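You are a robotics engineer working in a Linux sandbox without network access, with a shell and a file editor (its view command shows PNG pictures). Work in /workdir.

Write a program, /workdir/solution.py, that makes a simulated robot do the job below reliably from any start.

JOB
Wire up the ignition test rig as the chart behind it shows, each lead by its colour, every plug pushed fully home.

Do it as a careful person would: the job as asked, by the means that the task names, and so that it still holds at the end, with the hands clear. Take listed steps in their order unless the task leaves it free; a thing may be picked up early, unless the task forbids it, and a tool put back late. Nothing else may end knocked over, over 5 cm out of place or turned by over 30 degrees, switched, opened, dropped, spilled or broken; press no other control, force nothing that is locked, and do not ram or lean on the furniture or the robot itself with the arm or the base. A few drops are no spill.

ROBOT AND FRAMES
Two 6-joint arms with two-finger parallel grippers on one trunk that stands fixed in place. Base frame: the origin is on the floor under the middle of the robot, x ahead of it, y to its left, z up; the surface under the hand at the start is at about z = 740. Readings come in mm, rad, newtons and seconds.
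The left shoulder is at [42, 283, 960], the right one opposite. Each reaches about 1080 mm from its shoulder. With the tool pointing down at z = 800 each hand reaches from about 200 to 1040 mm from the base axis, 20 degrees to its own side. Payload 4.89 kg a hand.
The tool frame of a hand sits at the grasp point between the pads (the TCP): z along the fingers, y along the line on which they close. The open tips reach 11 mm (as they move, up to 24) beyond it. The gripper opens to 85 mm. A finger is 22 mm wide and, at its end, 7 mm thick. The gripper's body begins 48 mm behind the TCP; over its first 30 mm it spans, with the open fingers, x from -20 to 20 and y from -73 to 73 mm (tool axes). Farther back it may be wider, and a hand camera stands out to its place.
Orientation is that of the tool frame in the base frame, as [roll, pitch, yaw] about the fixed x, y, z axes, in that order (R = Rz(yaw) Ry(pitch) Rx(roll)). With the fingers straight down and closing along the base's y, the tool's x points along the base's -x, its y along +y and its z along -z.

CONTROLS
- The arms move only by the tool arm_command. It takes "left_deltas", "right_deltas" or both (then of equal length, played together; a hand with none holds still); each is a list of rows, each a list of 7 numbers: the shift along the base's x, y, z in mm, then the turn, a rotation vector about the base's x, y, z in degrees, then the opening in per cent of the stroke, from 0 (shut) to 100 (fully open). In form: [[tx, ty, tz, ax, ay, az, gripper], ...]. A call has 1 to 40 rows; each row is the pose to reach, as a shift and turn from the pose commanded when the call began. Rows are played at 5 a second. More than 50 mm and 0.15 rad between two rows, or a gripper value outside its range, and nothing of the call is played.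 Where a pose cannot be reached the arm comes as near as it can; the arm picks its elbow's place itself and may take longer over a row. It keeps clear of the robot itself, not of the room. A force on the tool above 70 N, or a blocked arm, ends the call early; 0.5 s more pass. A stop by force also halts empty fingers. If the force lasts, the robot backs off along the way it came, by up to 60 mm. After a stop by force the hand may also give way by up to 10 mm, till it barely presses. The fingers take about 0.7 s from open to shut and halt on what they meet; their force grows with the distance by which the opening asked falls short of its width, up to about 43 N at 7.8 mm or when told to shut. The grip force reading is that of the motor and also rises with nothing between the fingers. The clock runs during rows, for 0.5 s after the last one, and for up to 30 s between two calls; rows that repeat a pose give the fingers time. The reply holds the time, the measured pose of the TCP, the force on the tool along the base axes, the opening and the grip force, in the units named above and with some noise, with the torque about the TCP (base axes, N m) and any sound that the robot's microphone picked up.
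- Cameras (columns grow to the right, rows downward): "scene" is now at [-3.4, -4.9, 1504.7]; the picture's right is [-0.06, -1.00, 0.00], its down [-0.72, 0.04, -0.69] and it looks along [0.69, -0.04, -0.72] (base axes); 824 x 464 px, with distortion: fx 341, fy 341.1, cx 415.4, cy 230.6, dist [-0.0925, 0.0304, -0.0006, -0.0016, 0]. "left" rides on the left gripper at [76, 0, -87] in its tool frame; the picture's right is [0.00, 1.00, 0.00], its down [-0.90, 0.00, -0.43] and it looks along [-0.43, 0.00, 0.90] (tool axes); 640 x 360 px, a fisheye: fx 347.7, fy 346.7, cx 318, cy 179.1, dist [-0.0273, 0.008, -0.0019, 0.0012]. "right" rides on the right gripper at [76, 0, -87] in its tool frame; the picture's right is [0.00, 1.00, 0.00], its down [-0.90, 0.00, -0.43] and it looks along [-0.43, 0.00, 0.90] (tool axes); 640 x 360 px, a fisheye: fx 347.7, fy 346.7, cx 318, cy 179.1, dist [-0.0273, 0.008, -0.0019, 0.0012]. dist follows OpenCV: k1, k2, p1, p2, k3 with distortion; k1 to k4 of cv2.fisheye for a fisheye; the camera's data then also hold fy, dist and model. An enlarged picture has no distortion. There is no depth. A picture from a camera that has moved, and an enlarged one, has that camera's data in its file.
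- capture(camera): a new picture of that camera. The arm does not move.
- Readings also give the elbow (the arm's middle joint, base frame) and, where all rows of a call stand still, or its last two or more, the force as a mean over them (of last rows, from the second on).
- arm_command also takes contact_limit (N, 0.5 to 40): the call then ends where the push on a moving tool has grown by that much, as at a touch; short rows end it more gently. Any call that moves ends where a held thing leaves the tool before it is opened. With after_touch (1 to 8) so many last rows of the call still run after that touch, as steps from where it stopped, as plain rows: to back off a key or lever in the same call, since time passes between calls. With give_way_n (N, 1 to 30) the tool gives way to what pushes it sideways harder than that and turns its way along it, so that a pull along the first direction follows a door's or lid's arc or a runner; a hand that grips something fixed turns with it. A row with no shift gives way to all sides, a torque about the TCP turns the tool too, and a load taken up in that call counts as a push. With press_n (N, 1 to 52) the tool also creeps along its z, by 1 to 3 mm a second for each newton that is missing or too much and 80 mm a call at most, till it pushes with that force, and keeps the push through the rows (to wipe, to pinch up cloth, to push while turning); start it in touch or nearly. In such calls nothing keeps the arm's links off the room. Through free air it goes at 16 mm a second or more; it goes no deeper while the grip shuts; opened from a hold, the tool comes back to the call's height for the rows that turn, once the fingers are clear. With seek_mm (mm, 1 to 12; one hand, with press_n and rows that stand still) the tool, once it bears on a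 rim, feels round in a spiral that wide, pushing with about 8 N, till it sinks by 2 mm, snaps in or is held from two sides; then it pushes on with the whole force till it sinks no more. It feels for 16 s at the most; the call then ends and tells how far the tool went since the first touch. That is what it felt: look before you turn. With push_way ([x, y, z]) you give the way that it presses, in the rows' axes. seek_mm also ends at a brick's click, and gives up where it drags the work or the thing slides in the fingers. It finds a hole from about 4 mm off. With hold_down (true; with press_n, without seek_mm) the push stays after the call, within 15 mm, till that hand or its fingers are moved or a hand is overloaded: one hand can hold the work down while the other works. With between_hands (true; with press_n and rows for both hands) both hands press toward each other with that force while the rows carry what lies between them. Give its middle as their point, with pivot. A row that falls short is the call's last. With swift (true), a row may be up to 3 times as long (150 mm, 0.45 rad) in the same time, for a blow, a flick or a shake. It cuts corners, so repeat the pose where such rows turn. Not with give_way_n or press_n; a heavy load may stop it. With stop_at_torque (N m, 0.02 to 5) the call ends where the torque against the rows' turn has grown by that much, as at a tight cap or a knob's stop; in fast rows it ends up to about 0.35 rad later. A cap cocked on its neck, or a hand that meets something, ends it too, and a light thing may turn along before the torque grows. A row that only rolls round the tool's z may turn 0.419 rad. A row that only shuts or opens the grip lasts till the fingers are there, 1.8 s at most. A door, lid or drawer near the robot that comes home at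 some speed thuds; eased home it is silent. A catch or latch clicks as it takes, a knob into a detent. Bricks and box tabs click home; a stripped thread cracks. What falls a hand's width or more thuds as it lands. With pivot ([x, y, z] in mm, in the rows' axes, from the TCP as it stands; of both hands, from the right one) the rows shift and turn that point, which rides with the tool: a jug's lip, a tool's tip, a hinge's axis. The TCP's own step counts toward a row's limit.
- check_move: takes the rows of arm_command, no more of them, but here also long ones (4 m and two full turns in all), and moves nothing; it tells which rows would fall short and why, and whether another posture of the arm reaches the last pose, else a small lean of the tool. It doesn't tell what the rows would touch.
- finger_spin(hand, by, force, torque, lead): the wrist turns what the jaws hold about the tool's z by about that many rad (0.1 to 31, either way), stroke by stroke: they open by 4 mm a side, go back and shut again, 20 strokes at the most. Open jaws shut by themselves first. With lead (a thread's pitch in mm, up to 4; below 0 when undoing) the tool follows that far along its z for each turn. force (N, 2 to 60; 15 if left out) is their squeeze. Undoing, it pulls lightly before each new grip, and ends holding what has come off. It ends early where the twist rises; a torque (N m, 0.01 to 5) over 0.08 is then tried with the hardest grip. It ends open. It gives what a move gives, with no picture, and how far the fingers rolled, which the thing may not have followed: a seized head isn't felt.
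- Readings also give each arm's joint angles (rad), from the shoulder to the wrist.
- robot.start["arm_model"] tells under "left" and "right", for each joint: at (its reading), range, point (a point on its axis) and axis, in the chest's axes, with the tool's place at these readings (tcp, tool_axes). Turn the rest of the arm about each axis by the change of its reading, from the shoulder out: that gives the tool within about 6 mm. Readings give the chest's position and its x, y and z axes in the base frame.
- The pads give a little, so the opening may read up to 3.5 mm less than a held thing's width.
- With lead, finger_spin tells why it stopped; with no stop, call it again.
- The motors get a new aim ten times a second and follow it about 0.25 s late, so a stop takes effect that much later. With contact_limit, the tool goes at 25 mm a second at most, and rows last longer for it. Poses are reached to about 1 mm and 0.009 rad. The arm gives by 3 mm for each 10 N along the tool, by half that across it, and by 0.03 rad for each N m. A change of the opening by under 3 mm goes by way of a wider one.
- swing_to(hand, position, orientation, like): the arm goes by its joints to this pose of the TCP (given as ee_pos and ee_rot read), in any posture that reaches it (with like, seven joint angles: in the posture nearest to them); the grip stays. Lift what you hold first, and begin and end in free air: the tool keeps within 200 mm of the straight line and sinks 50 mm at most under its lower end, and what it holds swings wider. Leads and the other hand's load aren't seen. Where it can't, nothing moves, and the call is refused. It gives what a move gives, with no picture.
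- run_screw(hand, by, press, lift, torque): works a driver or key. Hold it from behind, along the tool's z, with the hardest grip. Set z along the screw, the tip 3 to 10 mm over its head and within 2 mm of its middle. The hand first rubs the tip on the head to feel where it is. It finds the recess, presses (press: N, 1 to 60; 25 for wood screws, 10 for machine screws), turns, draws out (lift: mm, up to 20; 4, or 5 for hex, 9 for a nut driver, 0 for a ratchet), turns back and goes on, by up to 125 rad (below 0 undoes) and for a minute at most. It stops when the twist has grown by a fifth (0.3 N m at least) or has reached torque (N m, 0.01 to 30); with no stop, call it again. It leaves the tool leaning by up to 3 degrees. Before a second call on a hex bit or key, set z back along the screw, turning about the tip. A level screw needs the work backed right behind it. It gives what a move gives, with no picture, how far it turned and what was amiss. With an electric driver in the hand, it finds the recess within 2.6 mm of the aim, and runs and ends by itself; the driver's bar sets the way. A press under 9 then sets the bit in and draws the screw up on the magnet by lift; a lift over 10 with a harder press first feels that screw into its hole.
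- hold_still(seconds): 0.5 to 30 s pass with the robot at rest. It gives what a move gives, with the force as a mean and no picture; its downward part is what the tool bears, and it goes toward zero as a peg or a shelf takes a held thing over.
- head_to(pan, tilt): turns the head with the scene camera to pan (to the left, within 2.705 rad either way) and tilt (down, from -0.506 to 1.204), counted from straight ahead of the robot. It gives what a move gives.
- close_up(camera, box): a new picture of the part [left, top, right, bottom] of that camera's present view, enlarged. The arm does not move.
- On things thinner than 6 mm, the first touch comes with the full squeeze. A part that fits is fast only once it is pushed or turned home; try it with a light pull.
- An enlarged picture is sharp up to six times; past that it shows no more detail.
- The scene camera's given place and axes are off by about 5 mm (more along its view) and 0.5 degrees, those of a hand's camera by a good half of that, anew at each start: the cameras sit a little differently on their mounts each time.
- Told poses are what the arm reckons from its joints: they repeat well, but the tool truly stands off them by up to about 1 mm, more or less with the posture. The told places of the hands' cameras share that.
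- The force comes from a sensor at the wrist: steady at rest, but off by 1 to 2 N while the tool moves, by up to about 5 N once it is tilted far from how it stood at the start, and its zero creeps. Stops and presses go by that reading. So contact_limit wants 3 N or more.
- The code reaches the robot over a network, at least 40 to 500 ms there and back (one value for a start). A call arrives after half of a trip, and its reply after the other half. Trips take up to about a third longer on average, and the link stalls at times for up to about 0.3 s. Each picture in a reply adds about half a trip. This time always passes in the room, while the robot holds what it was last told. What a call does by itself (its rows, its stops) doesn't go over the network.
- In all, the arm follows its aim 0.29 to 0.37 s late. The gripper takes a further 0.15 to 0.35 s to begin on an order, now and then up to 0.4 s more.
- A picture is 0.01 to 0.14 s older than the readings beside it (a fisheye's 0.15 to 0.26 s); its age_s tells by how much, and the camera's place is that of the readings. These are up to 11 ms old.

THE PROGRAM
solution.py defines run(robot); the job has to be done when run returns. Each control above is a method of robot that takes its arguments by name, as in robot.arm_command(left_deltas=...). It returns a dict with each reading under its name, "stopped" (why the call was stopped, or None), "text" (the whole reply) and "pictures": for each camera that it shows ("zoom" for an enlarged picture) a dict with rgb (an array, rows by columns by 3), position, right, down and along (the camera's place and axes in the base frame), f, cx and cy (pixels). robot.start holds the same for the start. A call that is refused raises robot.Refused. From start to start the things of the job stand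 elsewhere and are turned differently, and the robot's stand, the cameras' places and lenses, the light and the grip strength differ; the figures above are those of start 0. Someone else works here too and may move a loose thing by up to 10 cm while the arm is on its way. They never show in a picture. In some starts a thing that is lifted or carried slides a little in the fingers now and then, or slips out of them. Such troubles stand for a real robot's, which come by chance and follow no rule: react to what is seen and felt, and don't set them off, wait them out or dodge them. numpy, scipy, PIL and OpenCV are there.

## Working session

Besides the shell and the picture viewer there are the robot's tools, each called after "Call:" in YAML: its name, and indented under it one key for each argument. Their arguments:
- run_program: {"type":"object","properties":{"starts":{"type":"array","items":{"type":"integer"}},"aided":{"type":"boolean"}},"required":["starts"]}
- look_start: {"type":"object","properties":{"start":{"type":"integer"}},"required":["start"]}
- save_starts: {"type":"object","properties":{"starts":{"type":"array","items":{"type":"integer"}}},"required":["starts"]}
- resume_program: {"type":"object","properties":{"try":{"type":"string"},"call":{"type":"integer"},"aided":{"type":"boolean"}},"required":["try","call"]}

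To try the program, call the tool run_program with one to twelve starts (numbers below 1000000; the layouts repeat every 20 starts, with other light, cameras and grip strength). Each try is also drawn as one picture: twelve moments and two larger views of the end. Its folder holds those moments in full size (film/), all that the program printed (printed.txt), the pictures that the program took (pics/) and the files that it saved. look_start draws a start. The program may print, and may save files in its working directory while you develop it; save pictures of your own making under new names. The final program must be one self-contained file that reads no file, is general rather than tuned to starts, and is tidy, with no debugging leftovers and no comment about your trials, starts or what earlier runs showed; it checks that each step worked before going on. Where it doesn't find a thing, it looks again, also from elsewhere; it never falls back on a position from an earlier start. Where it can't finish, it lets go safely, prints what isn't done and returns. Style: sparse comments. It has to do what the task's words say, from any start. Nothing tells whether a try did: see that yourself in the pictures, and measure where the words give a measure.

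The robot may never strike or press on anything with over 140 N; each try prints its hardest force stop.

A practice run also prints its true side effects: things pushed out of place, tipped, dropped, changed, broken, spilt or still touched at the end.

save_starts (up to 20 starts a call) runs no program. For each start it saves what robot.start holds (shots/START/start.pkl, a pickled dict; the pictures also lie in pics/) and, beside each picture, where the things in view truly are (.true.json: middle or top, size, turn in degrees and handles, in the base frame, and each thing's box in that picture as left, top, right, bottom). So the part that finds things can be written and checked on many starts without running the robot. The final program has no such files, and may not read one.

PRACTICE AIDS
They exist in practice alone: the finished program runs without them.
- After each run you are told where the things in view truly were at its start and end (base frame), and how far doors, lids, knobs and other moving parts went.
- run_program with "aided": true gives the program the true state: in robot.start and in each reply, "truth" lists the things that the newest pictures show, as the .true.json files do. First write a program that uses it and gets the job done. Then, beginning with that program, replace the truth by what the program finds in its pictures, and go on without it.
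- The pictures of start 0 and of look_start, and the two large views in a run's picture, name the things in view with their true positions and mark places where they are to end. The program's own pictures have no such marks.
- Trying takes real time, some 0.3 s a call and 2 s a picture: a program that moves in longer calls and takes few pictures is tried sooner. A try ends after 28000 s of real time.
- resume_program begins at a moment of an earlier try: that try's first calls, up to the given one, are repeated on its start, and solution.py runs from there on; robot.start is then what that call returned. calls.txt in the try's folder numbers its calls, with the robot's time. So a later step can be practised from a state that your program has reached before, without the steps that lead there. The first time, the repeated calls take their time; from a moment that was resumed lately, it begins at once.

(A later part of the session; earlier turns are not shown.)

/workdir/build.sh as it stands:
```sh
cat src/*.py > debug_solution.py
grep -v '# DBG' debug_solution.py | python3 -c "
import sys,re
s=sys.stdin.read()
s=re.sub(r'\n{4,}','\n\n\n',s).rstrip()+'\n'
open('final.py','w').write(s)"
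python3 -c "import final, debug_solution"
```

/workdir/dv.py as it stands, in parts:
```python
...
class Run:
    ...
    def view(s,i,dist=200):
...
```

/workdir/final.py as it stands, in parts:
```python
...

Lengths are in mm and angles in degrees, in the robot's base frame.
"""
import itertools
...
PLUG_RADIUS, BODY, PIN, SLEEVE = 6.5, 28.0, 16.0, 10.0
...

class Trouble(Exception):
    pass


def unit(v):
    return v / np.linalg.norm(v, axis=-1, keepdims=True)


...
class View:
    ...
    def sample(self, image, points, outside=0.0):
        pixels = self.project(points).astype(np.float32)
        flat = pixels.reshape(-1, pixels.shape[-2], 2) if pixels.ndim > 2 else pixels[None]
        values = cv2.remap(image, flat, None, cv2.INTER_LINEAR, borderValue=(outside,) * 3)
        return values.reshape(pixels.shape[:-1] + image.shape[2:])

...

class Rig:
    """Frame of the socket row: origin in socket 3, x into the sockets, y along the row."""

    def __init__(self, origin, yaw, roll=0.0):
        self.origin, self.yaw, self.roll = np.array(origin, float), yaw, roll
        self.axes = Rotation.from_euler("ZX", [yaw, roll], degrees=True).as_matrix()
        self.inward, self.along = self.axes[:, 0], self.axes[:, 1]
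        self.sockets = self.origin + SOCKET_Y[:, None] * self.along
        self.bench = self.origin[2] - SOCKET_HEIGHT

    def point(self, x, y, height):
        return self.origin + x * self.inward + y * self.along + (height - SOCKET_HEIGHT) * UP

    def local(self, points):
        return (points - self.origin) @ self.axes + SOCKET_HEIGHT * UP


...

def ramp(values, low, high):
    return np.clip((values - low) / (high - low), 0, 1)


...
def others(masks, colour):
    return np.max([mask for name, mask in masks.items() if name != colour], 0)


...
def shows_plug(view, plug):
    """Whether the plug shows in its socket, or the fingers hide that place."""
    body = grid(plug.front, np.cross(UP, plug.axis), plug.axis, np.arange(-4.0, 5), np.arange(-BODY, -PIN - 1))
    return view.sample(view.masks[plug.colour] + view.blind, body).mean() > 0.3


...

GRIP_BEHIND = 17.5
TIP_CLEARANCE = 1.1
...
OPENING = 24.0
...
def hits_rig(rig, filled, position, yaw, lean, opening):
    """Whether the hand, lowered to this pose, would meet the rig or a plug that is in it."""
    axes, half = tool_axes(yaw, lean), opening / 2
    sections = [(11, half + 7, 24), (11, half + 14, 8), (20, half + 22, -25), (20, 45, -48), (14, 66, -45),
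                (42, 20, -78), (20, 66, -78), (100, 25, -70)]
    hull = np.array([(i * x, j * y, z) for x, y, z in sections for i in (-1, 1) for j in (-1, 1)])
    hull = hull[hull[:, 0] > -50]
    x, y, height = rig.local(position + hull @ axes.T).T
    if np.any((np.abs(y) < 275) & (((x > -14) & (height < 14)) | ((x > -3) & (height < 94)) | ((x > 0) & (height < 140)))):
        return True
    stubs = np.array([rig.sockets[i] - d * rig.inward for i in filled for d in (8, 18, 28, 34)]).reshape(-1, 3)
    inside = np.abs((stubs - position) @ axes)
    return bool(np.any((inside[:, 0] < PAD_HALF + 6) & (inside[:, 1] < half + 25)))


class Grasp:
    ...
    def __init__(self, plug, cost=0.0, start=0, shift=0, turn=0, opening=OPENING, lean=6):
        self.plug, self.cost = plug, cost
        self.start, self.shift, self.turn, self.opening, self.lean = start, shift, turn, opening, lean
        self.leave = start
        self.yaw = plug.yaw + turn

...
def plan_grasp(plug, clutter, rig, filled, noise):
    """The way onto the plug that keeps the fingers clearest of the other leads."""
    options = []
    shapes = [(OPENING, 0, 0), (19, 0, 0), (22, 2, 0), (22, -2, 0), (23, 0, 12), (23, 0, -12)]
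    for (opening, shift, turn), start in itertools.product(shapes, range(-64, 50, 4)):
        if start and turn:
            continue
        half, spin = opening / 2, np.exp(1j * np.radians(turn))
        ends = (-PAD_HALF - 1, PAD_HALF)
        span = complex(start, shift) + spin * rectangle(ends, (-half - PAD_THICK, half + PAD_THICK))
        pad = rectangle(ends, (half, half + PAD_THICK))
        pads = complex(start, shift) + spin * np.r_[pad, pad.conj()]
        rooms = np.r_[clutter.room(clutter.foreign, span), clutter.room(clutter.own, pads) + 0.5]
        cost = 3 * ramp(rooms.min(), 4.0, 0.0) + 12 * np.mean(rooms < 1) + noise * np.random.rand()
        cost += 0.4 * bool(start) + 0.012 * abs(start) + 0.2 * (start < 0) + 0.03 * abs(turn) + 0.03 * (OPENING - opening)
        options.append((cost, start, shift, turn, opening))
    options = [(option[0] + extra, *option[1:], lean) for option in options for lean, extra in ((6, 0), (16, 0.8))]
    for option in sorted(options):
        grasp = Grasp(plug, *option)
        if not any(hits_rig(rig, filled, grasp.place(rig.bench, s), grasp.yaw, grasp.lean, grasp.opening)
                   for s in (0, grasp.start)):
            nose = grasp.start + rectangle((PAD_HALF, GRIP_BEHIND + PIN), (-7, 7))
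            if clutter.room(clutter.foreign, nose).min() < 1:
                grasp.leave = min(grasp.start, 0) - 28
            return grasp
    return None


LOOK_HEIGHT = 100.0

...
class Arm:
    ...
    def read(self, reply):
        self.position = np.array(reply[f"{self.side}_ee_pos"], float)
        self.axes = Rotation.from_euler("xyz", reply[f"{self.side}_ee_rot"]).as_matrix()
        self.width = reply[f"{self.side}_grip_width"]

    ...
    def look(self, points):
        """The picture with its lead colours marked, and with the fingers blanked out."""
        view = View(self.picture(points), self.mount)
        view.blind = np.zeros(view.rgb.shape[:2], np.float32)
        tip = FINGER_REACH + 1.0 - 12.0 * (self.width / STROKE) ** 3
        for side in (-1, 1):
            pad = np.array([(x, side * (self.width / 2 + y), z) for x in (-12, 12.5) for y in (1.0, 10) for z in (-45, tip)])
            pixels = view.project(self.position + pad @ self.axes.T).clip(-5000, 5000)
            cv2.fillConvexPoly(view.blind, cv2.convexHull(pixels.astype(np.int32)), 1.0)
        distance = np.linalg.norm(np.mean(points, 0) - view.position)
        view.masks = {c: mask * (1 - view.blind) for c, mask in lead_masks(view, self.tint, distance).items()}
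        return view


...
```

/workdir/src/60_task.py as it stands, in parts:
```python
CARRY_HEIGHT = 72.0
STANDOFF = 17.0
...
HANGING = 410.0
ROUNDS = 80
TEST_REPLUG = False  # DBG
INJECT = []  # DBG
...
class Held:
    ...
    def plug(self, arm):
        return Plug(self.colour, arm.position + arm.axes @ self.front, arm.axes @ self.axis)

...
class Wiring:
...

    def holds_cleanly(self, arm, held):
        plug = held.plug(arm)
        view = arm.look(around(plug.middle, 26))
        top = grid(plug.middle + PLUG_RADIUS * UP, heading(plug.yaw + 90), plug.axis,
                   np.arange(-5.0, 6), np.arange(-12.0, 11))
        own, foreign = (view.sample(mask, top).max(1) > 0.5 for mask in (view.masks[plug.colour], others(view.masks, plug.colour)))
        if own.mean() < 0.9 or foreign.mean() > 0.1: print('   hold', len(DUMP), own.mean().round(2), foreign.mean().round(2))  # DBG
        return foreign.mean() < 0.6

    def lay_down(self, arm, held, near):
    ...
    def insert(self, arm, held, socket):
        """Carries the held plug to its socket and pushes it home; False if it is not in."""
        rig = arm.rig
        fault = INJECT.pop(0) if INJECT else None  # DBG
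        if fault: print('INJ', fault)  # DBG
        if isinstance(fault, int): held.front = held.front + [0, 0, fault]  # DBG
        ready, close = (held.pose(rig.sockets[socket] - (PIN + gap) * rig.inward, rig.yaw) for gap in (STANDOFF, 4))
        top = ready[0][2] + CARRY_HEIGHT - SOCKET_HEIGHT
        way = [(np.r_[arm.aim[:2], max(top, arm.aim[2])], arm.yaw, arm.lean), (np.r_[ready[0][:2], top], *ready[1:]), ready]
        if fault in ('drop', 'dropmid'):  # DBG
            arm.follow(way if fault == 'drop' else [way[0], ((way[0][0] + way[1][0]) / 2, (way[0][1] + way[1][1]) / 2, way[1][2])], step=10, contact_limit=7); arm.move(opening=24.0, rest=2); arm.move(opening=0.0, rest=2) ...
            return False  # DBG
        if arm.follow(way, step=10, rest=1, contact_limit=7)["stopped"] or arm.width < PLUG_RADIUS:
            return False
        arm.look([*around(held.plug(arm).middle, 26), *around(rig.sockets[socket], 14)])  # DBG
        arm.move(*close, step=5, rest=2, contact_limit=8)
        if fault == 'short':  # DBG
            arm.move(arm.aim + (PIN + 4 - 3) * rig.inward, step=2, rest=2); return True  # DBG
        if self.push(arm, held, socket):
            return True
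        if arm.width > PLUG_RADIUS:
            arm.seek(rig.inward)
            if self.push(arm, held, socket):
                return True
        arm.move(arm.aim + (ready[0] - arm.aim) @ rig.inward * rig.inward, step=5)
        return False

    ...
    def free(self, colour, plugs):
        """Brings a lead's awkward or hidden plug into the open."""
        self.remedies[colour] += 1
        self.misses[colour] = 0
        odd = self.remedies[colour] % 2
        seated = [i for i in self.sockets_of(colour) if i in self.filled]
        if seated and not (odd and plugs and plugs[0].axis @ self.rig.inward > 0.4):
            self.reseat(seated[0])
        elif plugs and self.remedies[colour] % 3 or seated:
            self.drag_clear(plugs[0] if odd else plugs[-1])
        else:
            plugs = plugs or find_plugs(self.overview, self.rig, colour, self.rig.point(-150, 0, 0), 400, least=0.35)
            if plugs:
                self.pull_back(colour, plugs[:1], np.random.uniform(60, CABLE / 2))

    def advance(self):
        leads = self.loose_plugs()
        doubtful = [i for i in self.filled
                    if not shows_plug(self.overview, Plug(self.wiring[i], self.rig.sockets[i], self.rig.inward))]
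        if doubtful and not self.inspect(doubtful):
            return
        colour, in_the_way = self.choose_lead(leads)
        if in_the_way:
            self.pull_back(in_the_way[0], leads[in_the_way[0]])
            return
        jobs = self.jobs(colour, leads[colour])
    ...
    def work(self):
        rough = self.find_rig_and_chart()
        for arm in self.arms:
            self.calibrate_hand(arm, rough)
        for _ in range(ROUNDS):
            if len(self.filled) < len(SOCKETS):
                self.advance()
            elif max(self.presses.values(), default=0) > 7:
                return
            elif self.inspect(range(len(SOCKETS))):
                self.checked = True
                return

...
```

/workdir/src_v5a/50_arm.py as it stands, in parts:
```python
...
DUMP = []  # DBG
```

```bash
cd /workdir && python3 - <<'EOF'
def edit(p,*pairs):
    s=open(p).read()
    for a,b in pairs:
        assert s.count(a)==1,(p,s.count(a),a)
        s=s.replace(a,b)
    open(p,'w').write(s)
edit('src/10_head.py',
 ('''Lengths are in mm and angles in degrees, in the robot's base frame.
''','''The head camera reads the chart; the hand cameras find the sockets and the plugs.
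Lengths are in mm and angles in degrees, in the robot's base frame.
'''),
 ('''class Trouble(Exception):
    pass


def unit''','''class Trouble(Exception):
    """The job cannot go on."""


# Geometry and pictures

def unit'''))
edit('src/20_rig.py',
 ('class Rig:','# The rig and its chart\n\nclass Rig:'),
 ('''        self.origin, self.yaw, self.roll = np.array(origin, float), yaw, roll
''','''        self.origin, self.yaw = np.array(origin, float), yaw
        self.roll = roll  # DBG
'''))
edit('src/30_plugs.py',('def ramp(','# Seeing the leads\n\ndef ramp('))
edit('src/40_grasp.py',
 ('GRIP_BEHIND = 17.5','# Planning a grasp\n\nGRIP_BEHIND = 17.5'),
 ('''    if np.any((np.abs(y) < 275) & (((x > -14) & (height < 14)) | ((x > -3) & (height < 94)) | ((x > 0) & (height < 140)))):
''','''    if any(np.any((np.abs(y) < 275) & (x > front) & (height < top)) for front, top in ((-14, 14), (-3, 94), (0, 140))):
'''),
 ('''        self.start, self.shift, self.turn, self.opening, self.lean = start, shift, turn, opening, lean
''','''        self.start, self.shift, self.opening, self.lean = start, shift, opening, lean
'''),
 ('''        cost += 0.4 * bool(start) + 0.012 * abs(start) + 0.2 * (start < 0) + 0.03 * abs(turn) + 0.03 * (OPENING - opening)
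''','''        cost += 0.4 * bool(start) + 0.012 * abs(start) + 0.2 * (start < 0) + 0.03 * (abs(turn) + OPENING - opening)
'''))
edit('src/50_arm.py',
 ('LOOK_HEIGHT = 100.0','# Moving an arm\n\nLOOK_HEIGHT = 100.0'),
 ('''            pad = np.array([(x, side * (self.width / 2 + y), z) for x in (-12, 12.5) for y in (1.0, 10) for z in (-45, tip)])
''','''            pad = np.array([(x, side * (self.width / 2 + y), z)
                            for x in (-12, 12.5) for y in (1.0, 10) for z in (-45, tip)])
'''))
edit('src/60_task.py',
 ('CARRY_HEIGHT = 72.0','# The job\n\nCARRY_HEIGHT = 72.0'),
 ('''        own, foreign = (view.sample(mask, top).max(1) > 0.5 for mask in (view.masks[plug.colour], others(view.masks, plug.colour)))
        if own.mean() < 0.9 or foreign.mean() > 0.1: print('   hold', len(DUMP), own.mean().round(2), foreign.mean().round(2))  # DBG
        return foreign.mean() < 0.6
''','''        return np.mean(view.sample(others(view.masks, plug.colour), top).max(1) > 0.5) < 0.6
'''),
 ('''    def holds_cleanly(self, arm, held):
''','''    def holds_cleanly(self, arm, held):
        """Whether no other lead lies along the plug between the fingers."""
'''),
 ('''        way = [(np.r_[arm.aim[:2], max(top, arm.aim[2])], arm.yaw, arm.lean), (np.r_[ready[0][:2], top], *ready[1:]), ready]
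''','''        way = [(np.r_[arm.aim[:2], max(top, arm.aim[2])], arm.yaw, arm.lean),
               (np.r_[ready[0][:2], top], *ready[1:]), ready]
'''),
 ('''        elif plugs and self.remedies[colour] % 3 or seated:
''','''        elif seated or (plugs and self.remedies[colour] % 3):
'''),
 ('''    def advance(self):
''','''    def advance(self):
        """Looks at the bench afresh and takes one step."""
'''),
 ('''            elif max(self.presses.values(), default=0) > 7:
''','''            elif max(self.presses.values(), default=0) >= PRESSES:
'''),
 ('ROUNDS = 80\n','ROUNDS, PRESSES = 80, 8\n'))
EOF
bash build.sh; awk 'length>120{print FILENAME": "FNR": "$0}' final.py; sed -n '/^# The job/,$p' final.py
```

```text
final.py: 434:         scores = scores[:, None] + view.sample(evidence, ends) + view.sample(evidence, ends - steps / 2) - (turns / 45) ** 2
# The job

CARRY_HEIGHT = 72.0
STANDOFF = 17.0
PUSH_FORCE = 19.0
ARCH_DEPTH = 225.0
WAITING_LINE = -245.0
FARTHEST_BACK = -450.0
HANGING = 410.0
ROUNDS, PRESSES = 80, 8


def around(point, radius):
    return point + radius * heading(np.arange(0, 360, 45))


class Held:
    """A plug's pose in the hand."""

    def __init__(self, arm, plug):
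        local = (plug.at(-GRIP_BEHIND) - arm.position) @ arm.axes * [1, 0, 1]
        self.colour = plug.colour
        self.axis = heading(arm.yaw, plug.pitch - np.clip(plug.pitch, -1, 1)) @ arm.axes
        self.front = local + GRIP_BEHIND * self.axis
        self.lean = np.clip(np.degrees(np.arctan2(self.axis[2], -self.axis[0])), 2, 25)

    def plug(self, arm):
        return Plug(self.colour, arm.position + arm.axes @ self.front, arm.axes @ self.axis)

    def pose(self, front, yaw):
        """The hand's pose that puts the plug level, with its front at this place."""
        return front - tool_axes(yaw, self.lean) @ self.front, yaw, self.lean


class Wiring:
    """Finishes one lead before the next, so that the lead in work always lies on top."""

    def __init__(self, robot):
        self.robot = robot
        self.arms = [Arm(robot, "left"), Arm(robot, "right")]
        self.wiring = self.overview = self.rig = None
        self.filled, self.checked = set(), False
        self.failures, self.phantoms = [], []
        self.pulls, self.remedies, self.misses, self.presses = Counter(), Counter(), Counter(), Counter()

    def use(self, arm):
        if arm is not self.arm:
            self.arm.park()
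            self.arm = arm
        return arm

    def arm_for(self, *points):
        def strain(arm):
            far = max(arm.stretch(point) for point in points)
            across = max(-arm.sign * point[1] for point in points)
            return max(far, 800) + 0.2 * max(across, 0) - 10 * (arm is self.arm)

        return min(self.arms, key=strain)

    def sockets_of(self, colour):
        return [i for i, wanted in enumerate(self.wiring) if wanted == colour]

    def open_sockets(self, colour):
        return [i for i in self.sockets_of(colour) if i not in self.filled]

    def seated(self, rig, colour):
        return [Plug(colour, rig.sockets[i], rig.inward) for i in self.sockets_of(colour) if i in self.filled]

    def tried(self, plug):
        return sum(old.colour == plug.colour and level_distance(old.middle, plug.middle) < 25 for old in self.failures)

    # Looking

    def find_rig_and_chart(self):
        for arm in self.arms:
            arm.park()
        guess = Rig([780.0, 0.0, BENCH_GUESS + SOCKET_HEIGHT], 0.0)
        for pan, tilt, y in [(0, 0.75, 0), (0.15, 0.7, 150), (-0.15, 0.7, -150), (0, 0.6, 50), (0, 0.85, -50)]:
            self.robot.head_to(pan=pan, tilt=tilt)
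            scene = self.robot.capture(camera="scene")["pictures"]["scene"]

            def close_up(points):
                return View(self.robot.close_up(camera="scene", box=pixel_box(scene, points))["pictures"]["zoom"])

            row = close_up([guess.point(x, y + v, 45) for x in (-110, 120) for v in (-370, 370)])
            rig = find_rig(row, guess, 480, 170, 8)
            if rig is not None:
                self.wiring = read_chart(close_up([rig.point(130, v, h) for v in (-300, 300) for h in (200, 430)]), rig)
                if self.wiring:
                    return rig
        raise Trouble("the rig and its chart were not found")

    def calibrate_hand(self, arm, rough):
        """Finds the sockets, and the camera's mount, as this arm's own readings have them."""
        self.use(arm)
        y = 20.0 + 70 * arm.sign
        for extra in (0, 25, -25):
            arm.go_look(rough.point(-170 - extra, 45 * arm.sign, 250 + extra), rough.yaw, 20)
            pictures = [arm.picture([rough.point(0, v, h) for v in (-260, 260) for h in (20, 70)])]
            rig = find_rig(View(pictures[0]), rough, 300, 60, 7)
            if rig is None:
                continue
            for x, dy, height, yaw, lean in [(-100, 70, 160, -35, 30), (-80, 20, 110, 0, 35), (-100, -70, 160, 35, 30),
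                                             (-50, -25, 110, 0, 5), (-50, 60, 110, 0, 5)]:
                arm.go_look(rig.point(x, y + dy * arm.sign + extra, height), rig.yaw + yaw * arm.sign, lean)
                pictures.append(arm.picture([rig.point(0, y + v, h) for v in (-140, 140) for h in (30, 60)]))
            result = calibrate(pictures, rig)
            if result:
                arm.mount, arm.rig = result
                arm.tint = bench_tint(View(pictures[0], arm.mount), arm.rig)
                return
        raise Trouble(f"the {arm.side} hand's camera did not find the sockets")

    def survey(self, x, y, height):
        """One look from above, and the loose plugs that it shows."""
        arm, rig = self.arm, self.arm.rig
        arm.go_look(rig.point(x, y + 20 * arm.sign, height), rig.yaw)
        view = arm.look([rig.point(u, y + v, 0) for u in (x - 170, x + 150) for v in (-370, 370)])
        plugs = []
        for colour in filter(self.open_sockets, INK_CHROMA):
            decoys = [view.behind(plug.at(-20), rig.bench + PLUG_RADIUS) for plug in self.seated(rig, colour)]
            decoys += [plug.middle for plug in self.phantoms if plug.colour == colour]
            for plug in find_plugs(view, rig, colour, rig.point(-150, 0, 0), 460):
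                if rig.local(plug.middle)[0] > -500 and all(level_distance(plug.middle, d) > 24 for d in decoys):
                    plugs.append(plug)
        return view, plugs

    def loose_plugs(self):
        """The loose plugs of each unfinished lead; looks from other places while some are missing."""
        self.overview, plugs = self.survey(-150, np.random.uniform(-30, 30) * bool(self.failures + self.phantoms), 270)
        self.rig = self.arm.rig
        places = [(-130, 130, 220), (-130, -130, 220), (-300, 0, 270), (-230, 250, 240), (-230, -250, 240)]
        for place in places + [None]:
            plugs.sort(key=lambda plug: 0.05 * self.tried(plug) - plug.score)
            leads = {colour: [p for p in plugs if p.colour == colour][:len(self.open_sockets(colour))]
                     for colour in filter(self.open_sockets, INK_CHROMA)}
            if place is None or all(leads.values()):
                return leads
            self.use(self.arm_for(self.rig.point(*place)))
            plugs = distinct(plugs + self.survey(*place)[1])

    def study(self, arm, rough):
        """Looks at a plug from three sides; gives its pose and a way to take it, each None if there is none."""
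        rig = self.use(arm).rig
        x, y, _ = rig.local(rough.middle)
        side = 1 if rig.local(arm.position)[1] > y else -1
        views = []
        for dx, dy in ((0, 70), (-85, 0), (0, -70)):
            arm.go_look(rig.point(min(x + 35, -45) + dx, y + dy * side, LOOK_HEIGHT), rig.yaw)
            views.append(arm.look(around(rough.middle, 80)))
        found = [p for view in views for p in find_plugs(view, rig, rough.colour, rough.middle, 40)[:2]]
        fits = [fit_plug(views, start, np.array([10, 10, 5, 20, 8])) for start in distinct(found)[:3]]
        fits = [p for p in fits if p.score > 0.7 and rig.local(p.middle)[2] < 35]
        if not fits:
            return None, None
        plug = settled(max(fits, key=lambda p: p.score - level_distance(p.middle, rough.middle) / 150), rig.bench)
        grasp = plan_grasp(plug, Clutter(views, plug, rig.bench), rig, self.filled, min(self.tried(plug), 1))
        return plug, grasp

    def open_place(self, colour, wish, room, objection):
        """A place on the bench near `wish`, with up to `room` mm to the other leads."""
        rig, view = self.rig, self.overview
        spots = grid(rig.point(0, 0, 0), rig.along, rig.inward, np.arange(-380.0, 380, 2), np.arange(-350.0, -30, 2))
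        free = 2 * cells_from(view.sample(others(view.masks, colour), spots) > 0.4)
        x, y, _ = np.moveaxis(rig.local(spots), -1, 0)
        merit = np.minimum(free, room) - 0.2 * level_distance(spots, wish) - objection(spots)
        merit += 3 * np.random.rand(*x.shape) - 200 * ((x < -290) | (x > -90) | (np.abs(y) > 300))
        return spots.reshape(-1, 3)[merit.argmax()]

    # Moving leads by the cable

    def cable_grip(self, view, rig, plug, run):
        """The clearest piece of cable about `run` mm behind the plug: its run, place and heading."""
        path = trace_cable(view, rig, plug)
        shown = view.sample(view.masks[plug.colour], path)
        options = []
        for k in range(3, len(path) - 3):
            axis = unit(path[k - 1] - path[k + 1])
            yaw = wrap(2 * yaw_of(axis)) / 2
            x, y, _ = rig.local(path[k])
            if abs(k * CABLE_STEP - run) > 80 or shown[k] < 0.4 or shown[:k].mean() < 0.3 or x > -45:
                continue
            if not hits_rig(rig, self.filled, path[k] + (FINGER_REACH - 3) * UP, yaw, 0, OPENING):
                cost = 3 * crowding(view, plug.colour, path[k], axis) + abs(k * CABLE_STEP - run) / 50
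                cost += 1.0 * (abs(y) > 320 and x > -270) + 0.3 * self.remedies[plug.colour] * np.random.rand()
                options.append((cost, k * CABLE_STEP, path[k], yaw))
        return min(options, key=lambda option: option[0])[1:] if options else None

    def take_cable(self, plug, run):
        """Shuts the fingers on the plug's cable; gives the run and the place, or None."""
        grip = self.cable_grip(self.overview, self.rig, plug, run)
        if grip is None:
            return None
        arm = self.use(self.arm_for(grip[1]))
        rig = arm.rig
        x, y, _ = rig.local(grip[1])
        arm.go_look(rig.point(min(x + 70, -45), y, 190), rig.yaw)
        grip = self.cable_grip(arm.look(around(grip[1], 200)), rig, plug, run)
        if grip is None:
            return None
        run, point, yaw = grip
        low = np.r_[point[:2], rig.bench + FINGER_REACH]
        arm.follow([(low + height * UP, arm.wrist_yaw(low, yaw), 0.0) for height in (100, 50)], opening=OPENING, rest=1)
        if not arm.move(low + 3 * UP, step=5, rest=1, contact_limit=4)["stopped"]:
            arm.move(low - 2.5 * UP, step=0.7, rest=1, contact_limit=4)
        if arm.position[2] > low[2] + 5:
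            arm.let_go()
            return None
        arm.move(arm.position + 0.6 * UP)
        arm.move(opening=0.0, rest=2)
        return run, point

    def draw_cable(self, target, turn, lift):
        arm = self.arm
        low = arm.rig.bench + FINGER_REACH
        arm.follow([(arm.aim + lift * UP, arm.yaw, 0.0), (np.r_[target[:2], low + lift], arm.yaw + turn, 0.0),
                    (np.r_[target[:2], low + 2], arm.yaw + turn, 0.0)], step=10, contact_limit=5)
        arm.let_go()

    def pull_back(self, colour, plugs, run=CABLE / 2):
        """Draws a waiting lead by its bight to behind where the finished leads hang."""
        self.pulls[colour] += 1
        grip = self.take_cable(plugs[0], run)
        if grip is None:
            return
        rig, ends = self.rig, np.mean([plug.middle for plug in plugs], 0)
        length = level_distance(ends, grip[1])
        y = (SOCKET_Y[self.sockets_of(colour)].mean() + rig.local(ends)[1]) / 2
        place = self.open_place(colour, rig.point(WAITING_LINE, y, 0), 55,
                                lambda spots: np.abs(rig.local(spots)[..., 0] - WAITING_LINE))
        x, y, _ = rig.local(place)
        turn = np.clip(wrap(rig.yaw - yaw_of(ends - grip[1])), -50, 50)
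        self.draw_cable(rig.point(max(x - length, FARTHEST_BACK), y, 0), turn, 15)

    def drag_clear(self, plug):
        """Draws a plug that cannot be gripped out into the open by its cable."""
        grip = self.take_cable(plug, 60)
        if grip is None:
            return
        run, point = grip
        nose = plug.middle - point
        ahead = unit(nose * [1, 1, 0])

        def objection(spots):
            back = (plug.middle - spots) @ ahead
            taut = sum(np.maximum(level_distance(spots - nose, mate.at(-BODY - SLEEVE)) + run + 45 - CABLE, 0)
                       for mate in self.seated(self.rig, plug.colour))
            beyond = np.maximum(FARTHEST_BACK - self.rig.local(spots - nose)[..., 0], 0)
            under = np.maximum(self.rig.local(spots)[..., 0] - max(self.rig.local(plug.middle)[0], -ARCH_DEPTH), 0)
            return 0.5 * np.maximum(35 - back, 0) + 2 * taut + 2 * beyond + under * (len(self.filled) > 1)

        self.draw_cable(self.open_place(plug.colour, plug.middle - 60 * ahead, 36, objection) - nose, 0.0, 7)

    # Handling plugs

    def refit(self, arm, plug, within):
        """The plug as a new picture shows it, or None if it is no longer there."""
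        again = fit_plug([arm.look(around(plug.middle, 32))], plug, np.array([8, 8, 0.1, 15, 0.3]))
        return again if again.score > 0.6 and level_distance(again.middle, plug.middle) < within else None

    def close_in(self, arm, grasp):
        """Brings the open fingers round the plug; False if it moved or something is in the way."""
        bench = arm.rig.bench
        hover = np.r_[grasp.place(bench, grasp.start)[:2], bench + LOOK_HEIGHT]
        arm.move(hover, arm.wrist_yaw(hover, grasp.yaw), grasp.lean, opening=grasp.opening, rest=3)
        plug = self.refit(arm, grasp.plug, 4)
        if plug is None:
            return False
        grasp.plug = plug
        low = grasp.place(bench, grasp.start)
        if arm.move(low, step=5, contact_limit=5)["stopped"]:
            if arm.position[2] > low[2] + 3.5:
                return False
            bench += arm.position[2] + 0.8 - low[2]
            arm.move(grasp.place(bench, grasp.start))
        if grasp.start:
            arm.move(grasp.place(bench), step=5, rest=1, contact_limit=6)
            plug = self.refit(arm, grasp.plug, 10)
            if plug is None:
                return False
            grasp.plug = plug
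            arm.move(grasp.place(bench), step=5, contact_limit=6)
        return True

    def pick(self, arm, grasp):
        """Shuts the fingers on the plug and on nothing else; None if that did not work."""
        if self.close_in(arm, grasp):
            arm.move(opening=0.0, rest=2)
            held = Held(arm, grasp.plug)
            if 11.5 < arm.width < 14.2 and self.holds_cleanly(arm, held):
                return held
        arm.let_go(grasp.opening)
        return None

    def holds_cleanly(self, arm, held):
        """Whether no other lead lies along the plug between the fingers."""
        plug = held.plug(arm)
        view = arm.look(around(plug.middle, 26))
        top = grid(plug.middle + PLUG_RADIUS * UP, heading(plug.yaw + 90), plug.axis,
                   np.arange(-5.0, 6), np.arange(-12.0, 11))
        return np.mean(view.sample(others(view.masks, plug.colour), top).max(1) > 0.5) < 0.6

    def lay_down(self, arm, held, near):
        """Puts the held plug on an open place of the bench and lets go."""
        if arm.width > PLUG_RADIUS:
            mates = self.seated(self.rig, held.colour)
            spot = self.open_place(held.colour, near, 36, lambda spots: sum(
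                np.maximum(level_distance(spots, mate.front) - 250, 0) for mate in mates))
            yaw = arm.yaw + np.clip(arm.rig.yaw - arm.yaw, -60, 60)
            low, *turned = held.pose(spot + PLUG_RADIUS * UP + heading(yaw) * BODY / 2, yaw)
            top = low[2] + CARRY_HEIGHT - PLUG_RADIUS
            arm.follow([(np.r_[arm.aim[:2], top], arm.yaw, arm.lean), (np.r_[low[:2], top], *turned)],
                       step=10, contact_limit=6)
            arm.move(np.r_[arm.aim[:2], low[2] + 1], step=5, contact_limit=4)
        arm.let_go()

    def lay_out(self, arm, held, socket):
        """Lifts the whole lead by the held plug and lets its other plug down in an open lane."""
        rig, clutter = arm.rig, others(self.overview.masks, held.colour)
        mate_y = SOCKET_Y[self.sockets_of(held.colour)].sum() - SOCKET_Y[socket]

        def landing(yaw):
            return rig.point(0, SOCKET_Y[socket], 0) - CABLE * heading(yaw)

        def cost(yaw):
            across, y = np.arange(-70.0, 71), rig.local(landing(yaw))[1]
            lane = grid(landing(yaw), heading(yaw + 90), heading(yaw), across, np.arange(-50.0, 170))
            taken = np.mean(self.overview.sample(clutter, lane) * ramp(np.abs(across), 70, 20))
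            return 200 * taken + abs(y - mate_y) / 200 + 10 * (abs(y) > 300) + 0.3 * np.random.rand()

        yaw = min(rig.yaw + np.arange(-45, 46, 5), key=cost)
        high, low = (held.pose(landing(yaw) + 80 * heading(yaw) + (HANGING + extra) * UP, yaw) for extra in (60, -30))
        way = [(arm.aim + 40 * UP, arm.yaw, arm.lean), high, (high[0], yaw, -45.0), high]
        if not arm.follow(way, step=20, rest=8, contact_limit=7)["stopped"]:
            arm.move(*low, step=10, rest=1)

    def reseat(self, socket, gap=0.0, pull=True):
        """Grips a plug in its socket and presses it home; with `pull`, draws it out and puts it in anew."""
        arm = self.use(self.arm_for(self.rig.sockets[socket]))
        rig = arm.rig
        arm.go_look(rig.point(-60, SOCKET_Y[socket], 150), rig.yaw)
        held = self.pick(arm, Grasp(Plug(self.wiring[socket], rig.sockets[socket] - gap * rig.inward, rig.inward)))
        if held is None:
            return
        if not pull or arm.move(arm.aim - (PIN + STANDOFF) * rig.inward, step=3, rest=1, contact_limit=35)["stopped"]:
            self.push(arm, held, socket)
            self.release(arm)
            return
        self.filled.remove(socket)
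        origin = held.plug(arm).middle
        if not self.seated(rig, held.colour):
            self.lay_out(arm, held, socket)
        self.deliver(arm, held, socket, origin)

    def push(self, arm, held, socket):
        """Pushes straight in till the plug bears; True if it came home."""
        inward = arm.rig.inward
        home = held.pose(arm.rig.sockets[socket], arm.rig.yaw)[0]
        reply = arm.move(arm.aim + ((home - arm.aim) @ inward + 11) * inward, step=2, rest=1, contact_limit=PUSH_FORCE)
        return arm.width > PLUG_RADIUS and ("snap" in reply["text"] or -2.5 < (arm.position - home) @ inward < 4)

    def release(self, arm):
        inward = arm.rig.inward
        arm.move(arm.aim + inward)
        arm.move(opening=OPENING - 1, rest=1)
        arm.follow([(arm.aim + 14 * UP - 3 * inward, arm.yaw, arm.lean),
                    (np.r_[(arm.aim - 20 * inward)[:2], arm.rig.bench + LOOK_HEIGHT + 10], arm.yaw, arm.lean)], step=20)

    def insert(self, arm, held, socket):
        """Carries the held plug to its socket and pushes it home; False if it is not in."""
        rig = arm.rig
        ready, close = (held.pose(rig.sockets[socket] - (PIN + gap) * rig.inward, rig.yaw) for gap in (STANDOFF, 4))
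        top = ready[0][2] + CARRY_HEIGHT - SOCKET_HEIGHT
        way = [(np.r_[arm.aim[:2], max(top, arm.aim[2])], arm.yaw, arm.lean),
               (np.r_[ready[0][:2], top], *ready[1:]), ready]
        if arm.follow(way, step=10, rest=1, contact_limit=7)["stopped"] or arm.width < PLUG_RADIUS:
            return False
        arm.move(*close, step=5, rest=2, contact_limit=8)
        if self.push(arm, held, socket):
            return True
        if arm.width > PLUG_RADIUS:
            arm.seek(rig.inward)
            if self.push(arm, held, socket):
                return True
        arm.move(arm.aim + (ready[0] - arm.aim) @ rig.inward * rig.inward, step=5)
        return False

    def connect(self, arm, grasp, socket):
        if arm is not self.arm:
            self.use(arm).go_look(grasp.plug.middle + 150 * UP, arm.rig.yaw)
        held = self.pick(arm, grasp)
        if held is None:
            return False
        if grasp.leave:
            arm.move(arm.aim + grasp.leave * heading(grasp.plug.yaw) + UP, step=5, contact_limit=6)
        return self.deliver(arm, held, socket, grasp.plug.middle)

    def deliver(self, arm, held, socket, origin):
        if not self.insert(arm, held, socket):
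            self.lay_down(arm, held, origin)
            return False
        self.release(arm)
        self.filled.add(socket)
        return True

    def inspect(self, sockets):
        """Looks closely at these plugs and presses home any that stand out; True if all were home."""
        good = True
        for y in (180, 40, -60, -190):
            group = [i for i in sockets if abs(SOCKET_Y[i] - y) <= 40]
            if not group:
                continue
            arm = self.use(self.arm_for(self.rig.point(0, y, 0)))
            rig = arm.rig
            arm.go_look(rig.point(-25, y, 150), rig.yaw)
            view = arm.look([rig.point(x, y + v, SOCKET_HEIGHT) for x in (-70, 5) for v in (-70, 70)])
            for i in group:
                plug = Plug(self.wiring[i], rig.sockets[i], rig.inward)
                gap = stand_out(view, plug)
                if not shows_plug(view, plug):
                    self.filled.remove(i)
                    good = False
                elif gap > 0.6 + 0.3 * min(self.presses[i], 2):
                    self.presses[i] += 1
                    self.reseat(i, gap, pull=self.presses[i] % 3 == 0)
                    good = False
        return good

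    # Deciding

    def overhangs(self, colour, plug):
        """Whether that lead, once finished, would hang over this plug."""
        x, y, _ = self.rig.local(plug.middle)
        high, low = SOCKET_Y[self.sockets_of(colour)]
        return x > 0.2 * (high - low) - ARCH_DEPTH and low - 30 < y < high + 30

    def jobs(self, colour, plugs):
        """The lead's plugs, each with its socket, the one that is better taken first in front."""
        rig, sockets, jobs = self.rig, self.open_sockets(colour), []
        for plug in plugs:
            y = rig.local(plug.middle)[1]
            socket = min(sockets, key=lambda i: abs(SOCKET_Y[i] - y))
            cost = 1.3 * crowding(self.overview, colour, plug.at(-GRIP_BEHIND), plug.axis) + self.tried(plug)
            for mate in (p for p in plugs if p is not plug):
                mate_y = rig.local(mate.middle)[1]
                socket = sockets[int(y < mate_y)]
                cost += 1.5 * ramp((mate_y - SOCKET_Y[socket]) * np.sign(mate_y - y), 40, -20)
                cost += max(level_distance(mate.middle, rig.sockets[socket]) - 230, 0) / 60
            jobs.append((cost, plug, socket))
        return sorted(jobs, key=lambda job: job[0])

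    def choose_lead(self, leads):
        """The lead to wire next, and the waiting leads that must first be drawn back."""
        effort, burden = {}, {}
        for colour, plugs in leads.items():
            begun = len(self.open_sockets(colour)) == 1
            effort[colour] = 0.3 * self.jobs(colour, plugs)[0][0] if plugs else 3.0 * (not begun)
            effort[colour] += 0.3 * (self.remedies[colour] + self.misses[colour]) - 3 * begun
            if plugs and not begun and self.pulls[colour] < 3:
                x, y, _ = self.rig.local(np.mean([plug.middle for plug in plugs], 0))
                effort[colour] -= x / 500
                burden[colour] = 1 + abs(y - SOCKET_Y[self.sockets_of(colour)].mean()) / 100

        finished = tuple(colour for colour in INK_CHROMA if colour not in leads)

        def in_the_way(order):
            return [later for k, later in enumerate(order) if later in burden and
                    any(self.overhangs(earlier, plug) for earlier in finished + order[:k] for plug in leads[later])]

        best = min(itertools.permutations(leads), key=lambda o: effort[o[0]] + sum(map(burden.get, in_the_way(o))))
        return best[0], in_the_way(best)

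    def free(self, colour, plugs):
        """Brings a lead's awkward or hidden plug into the open."""
        self.remedies[colour] += 1
        self.misses[colour] = 0
        odd = self.remedies[colour] % 2
        seated = [i for i in self.sockets_of(colour) if i in self.filled]
        if seated and not (odd and plugs and plugs[0].axis @ self.rig.inward > 0.4):
            self.reseat(seated[0])
        elif seated or (plugs and self.remedies[colour] % 3):
            self.drag_clear(plugs[0] if odd else plugs[-1])
        else:
            plugs = plugs or find_plugs(self.overview, self.rig, colour, self.rig.point(-150, 0, 0), 400, least=0.35)
            if plugs:
                self.pull_back(colour, plugs[:1], np.random.uniform(60, CABLE / 2))

    def advance(self):
        """Looks at the bench afresh and takes one step."""
        leads = self.loose_plugs()
        doubtful = [i for i in self.filled
                    if not shows_plug(self.overview, Plug(self.wiring[i], self.rig.sockets[i], self.rig.inward))]
        if doubtful and not self.inspect(doubtful):
            return
        colour, in_the_way = self.choose_lead(leads)
        if in_the_way:
            self.pull_back(in_the_way[0], leads[in_the_way[0]])
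            return
        jobs = self.jobs(colour, leads[colour])
        for _, rough, socket in jobs if self.misses[colour] < 2 else []:
            arm = self.arm_for(rough.middle, self.rig.sockets[socket])
            plug, grasp = self.study(arm, rough)
            if plug is None:
                self.phantoms.append(rough)
                return
            if grasp and grasp.cost + ramp(abs(plug.pitch), 8, 20) <= 1.8 + self.remedies[colour]:
                if self.connect(arm, grasp, socket):
                    self.remedies[colour] = self.misses[colour] = 0
                else:
                    self.failures.append(rough)
                    self.misses[colour] += 1
                break
        else:
            self.free(colour, [job[1] for job in jobs])
        self.phantoms.clear()

    def work(self):
        rough = self.find_rig_and_chart()
        for arm in self.arms:
            self.calibrate_hand(arm, rough)
        for _ in range(ROUNDS):
            if len(self.filled) < len(SOCKETS):
                self.advance()
            elif max(self.presses.values(), default=0) >= PRESSES:
                return
            elif self.inspect(range(len(SOCKETS))):
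                self.checked = True
                return

    def withdraw(self):
        arm = self.arm
        if arm.opening == 0:
            arm.move(np.r_[arm.aim[:2], arm.rig.bench + FINGER_REACH + 3], step=5, contact_limit=4)
            arm.let_go()
        arm.park()


def run(robot):
    np.random.seed(0)
    job = Wiring(robot)
    try:
        job.work()
    except (Trouble, robot.Refused) as trouble:
        print("Stopped:", trouble)
    job.withdraw()
    empty = [name for i, name in enumerate(SOCKETS) if i not in job.filled]
    if empty:
        print("Not done: no plug in socket", ", ".join(empty))
    elif not job.checked:
        print("Not done: not every plug was seen to be fully home")
    else:
        print("All ten plugs are home.")
```

```bash
cd /workdir && python3 - <<'EOF'
def edit(p,*pairs):
    s=open(p).read()
    for a,b in pairs:
        assert s.count(a)==1,(p,s.count(a),a)
        s=s.replace(a,b)
    open(p,'w').write(s)
edit('src/35_cable.py',
 ('''        scores = scores[:, None] + view.sample(evidence, ends) + view.sample(evidence, ends - steps / 2) - (turns / 45) ** 2
''','''        support = view.sample(evidence, ends) + view.sample(evidence, ends - steps / 2)
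        scores = scores[:, None] + support - (turns / 45) ** 2
'''))
edit('src/30_plugs.py',
 ('''    return view.sample(view.masks[plug.colour] + view.blind, body).mean() > 0.3
''','''    covered = view.sample(others(view.masks, plug.colour), body).mean()
    return view.sample(view.masks[plug.colour] + view.blind, body).mean() > 0.3 * (1 - covered)
'''))
edit('src/60_task.py',
 ('''        """Carries the held plug to its socket and pushes it home; False if it is not in."""
''','''        """Carries the held plug to its socket and pushes it home; False if it cannot be in."""
'''),
 ('''* rig.inward, step=5)
        return False
''','''* rig.inward, step=5, rest=2)
        return arm.width < PLUG_RADIUS  # It may have stayed in the socket; the next look tells.
'''))
EOF
bash build.sh && cp final.py solution.py && awk 'length>120{print FILENAME": "FNR": "$0}' solution.py; grep -n "DBG\|print\|open(\|pickle\|truth" solution.py; md5sum solution.py
```

```text
1240:        print("Stopped:", trouble)
1244:        print("Not done: no plug in socket", ", ".join(empty))
1246:        print("Not done: not every plug was seen to be fully home")
1248:        print("All ten plugs are home.")
f4aa251fdd5138d140b27e89bf583ffb  solution.py
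Traceback (most recent call last):
  File "<stdin>", line 12, in <module>
  File "<stdin>", line 4, in edit
AssertionError: ('src/30_plugs.py', 0, '    return view.sample(view.masks[plug.colour] + view.blind, body).mean() > 0.3\n')
```

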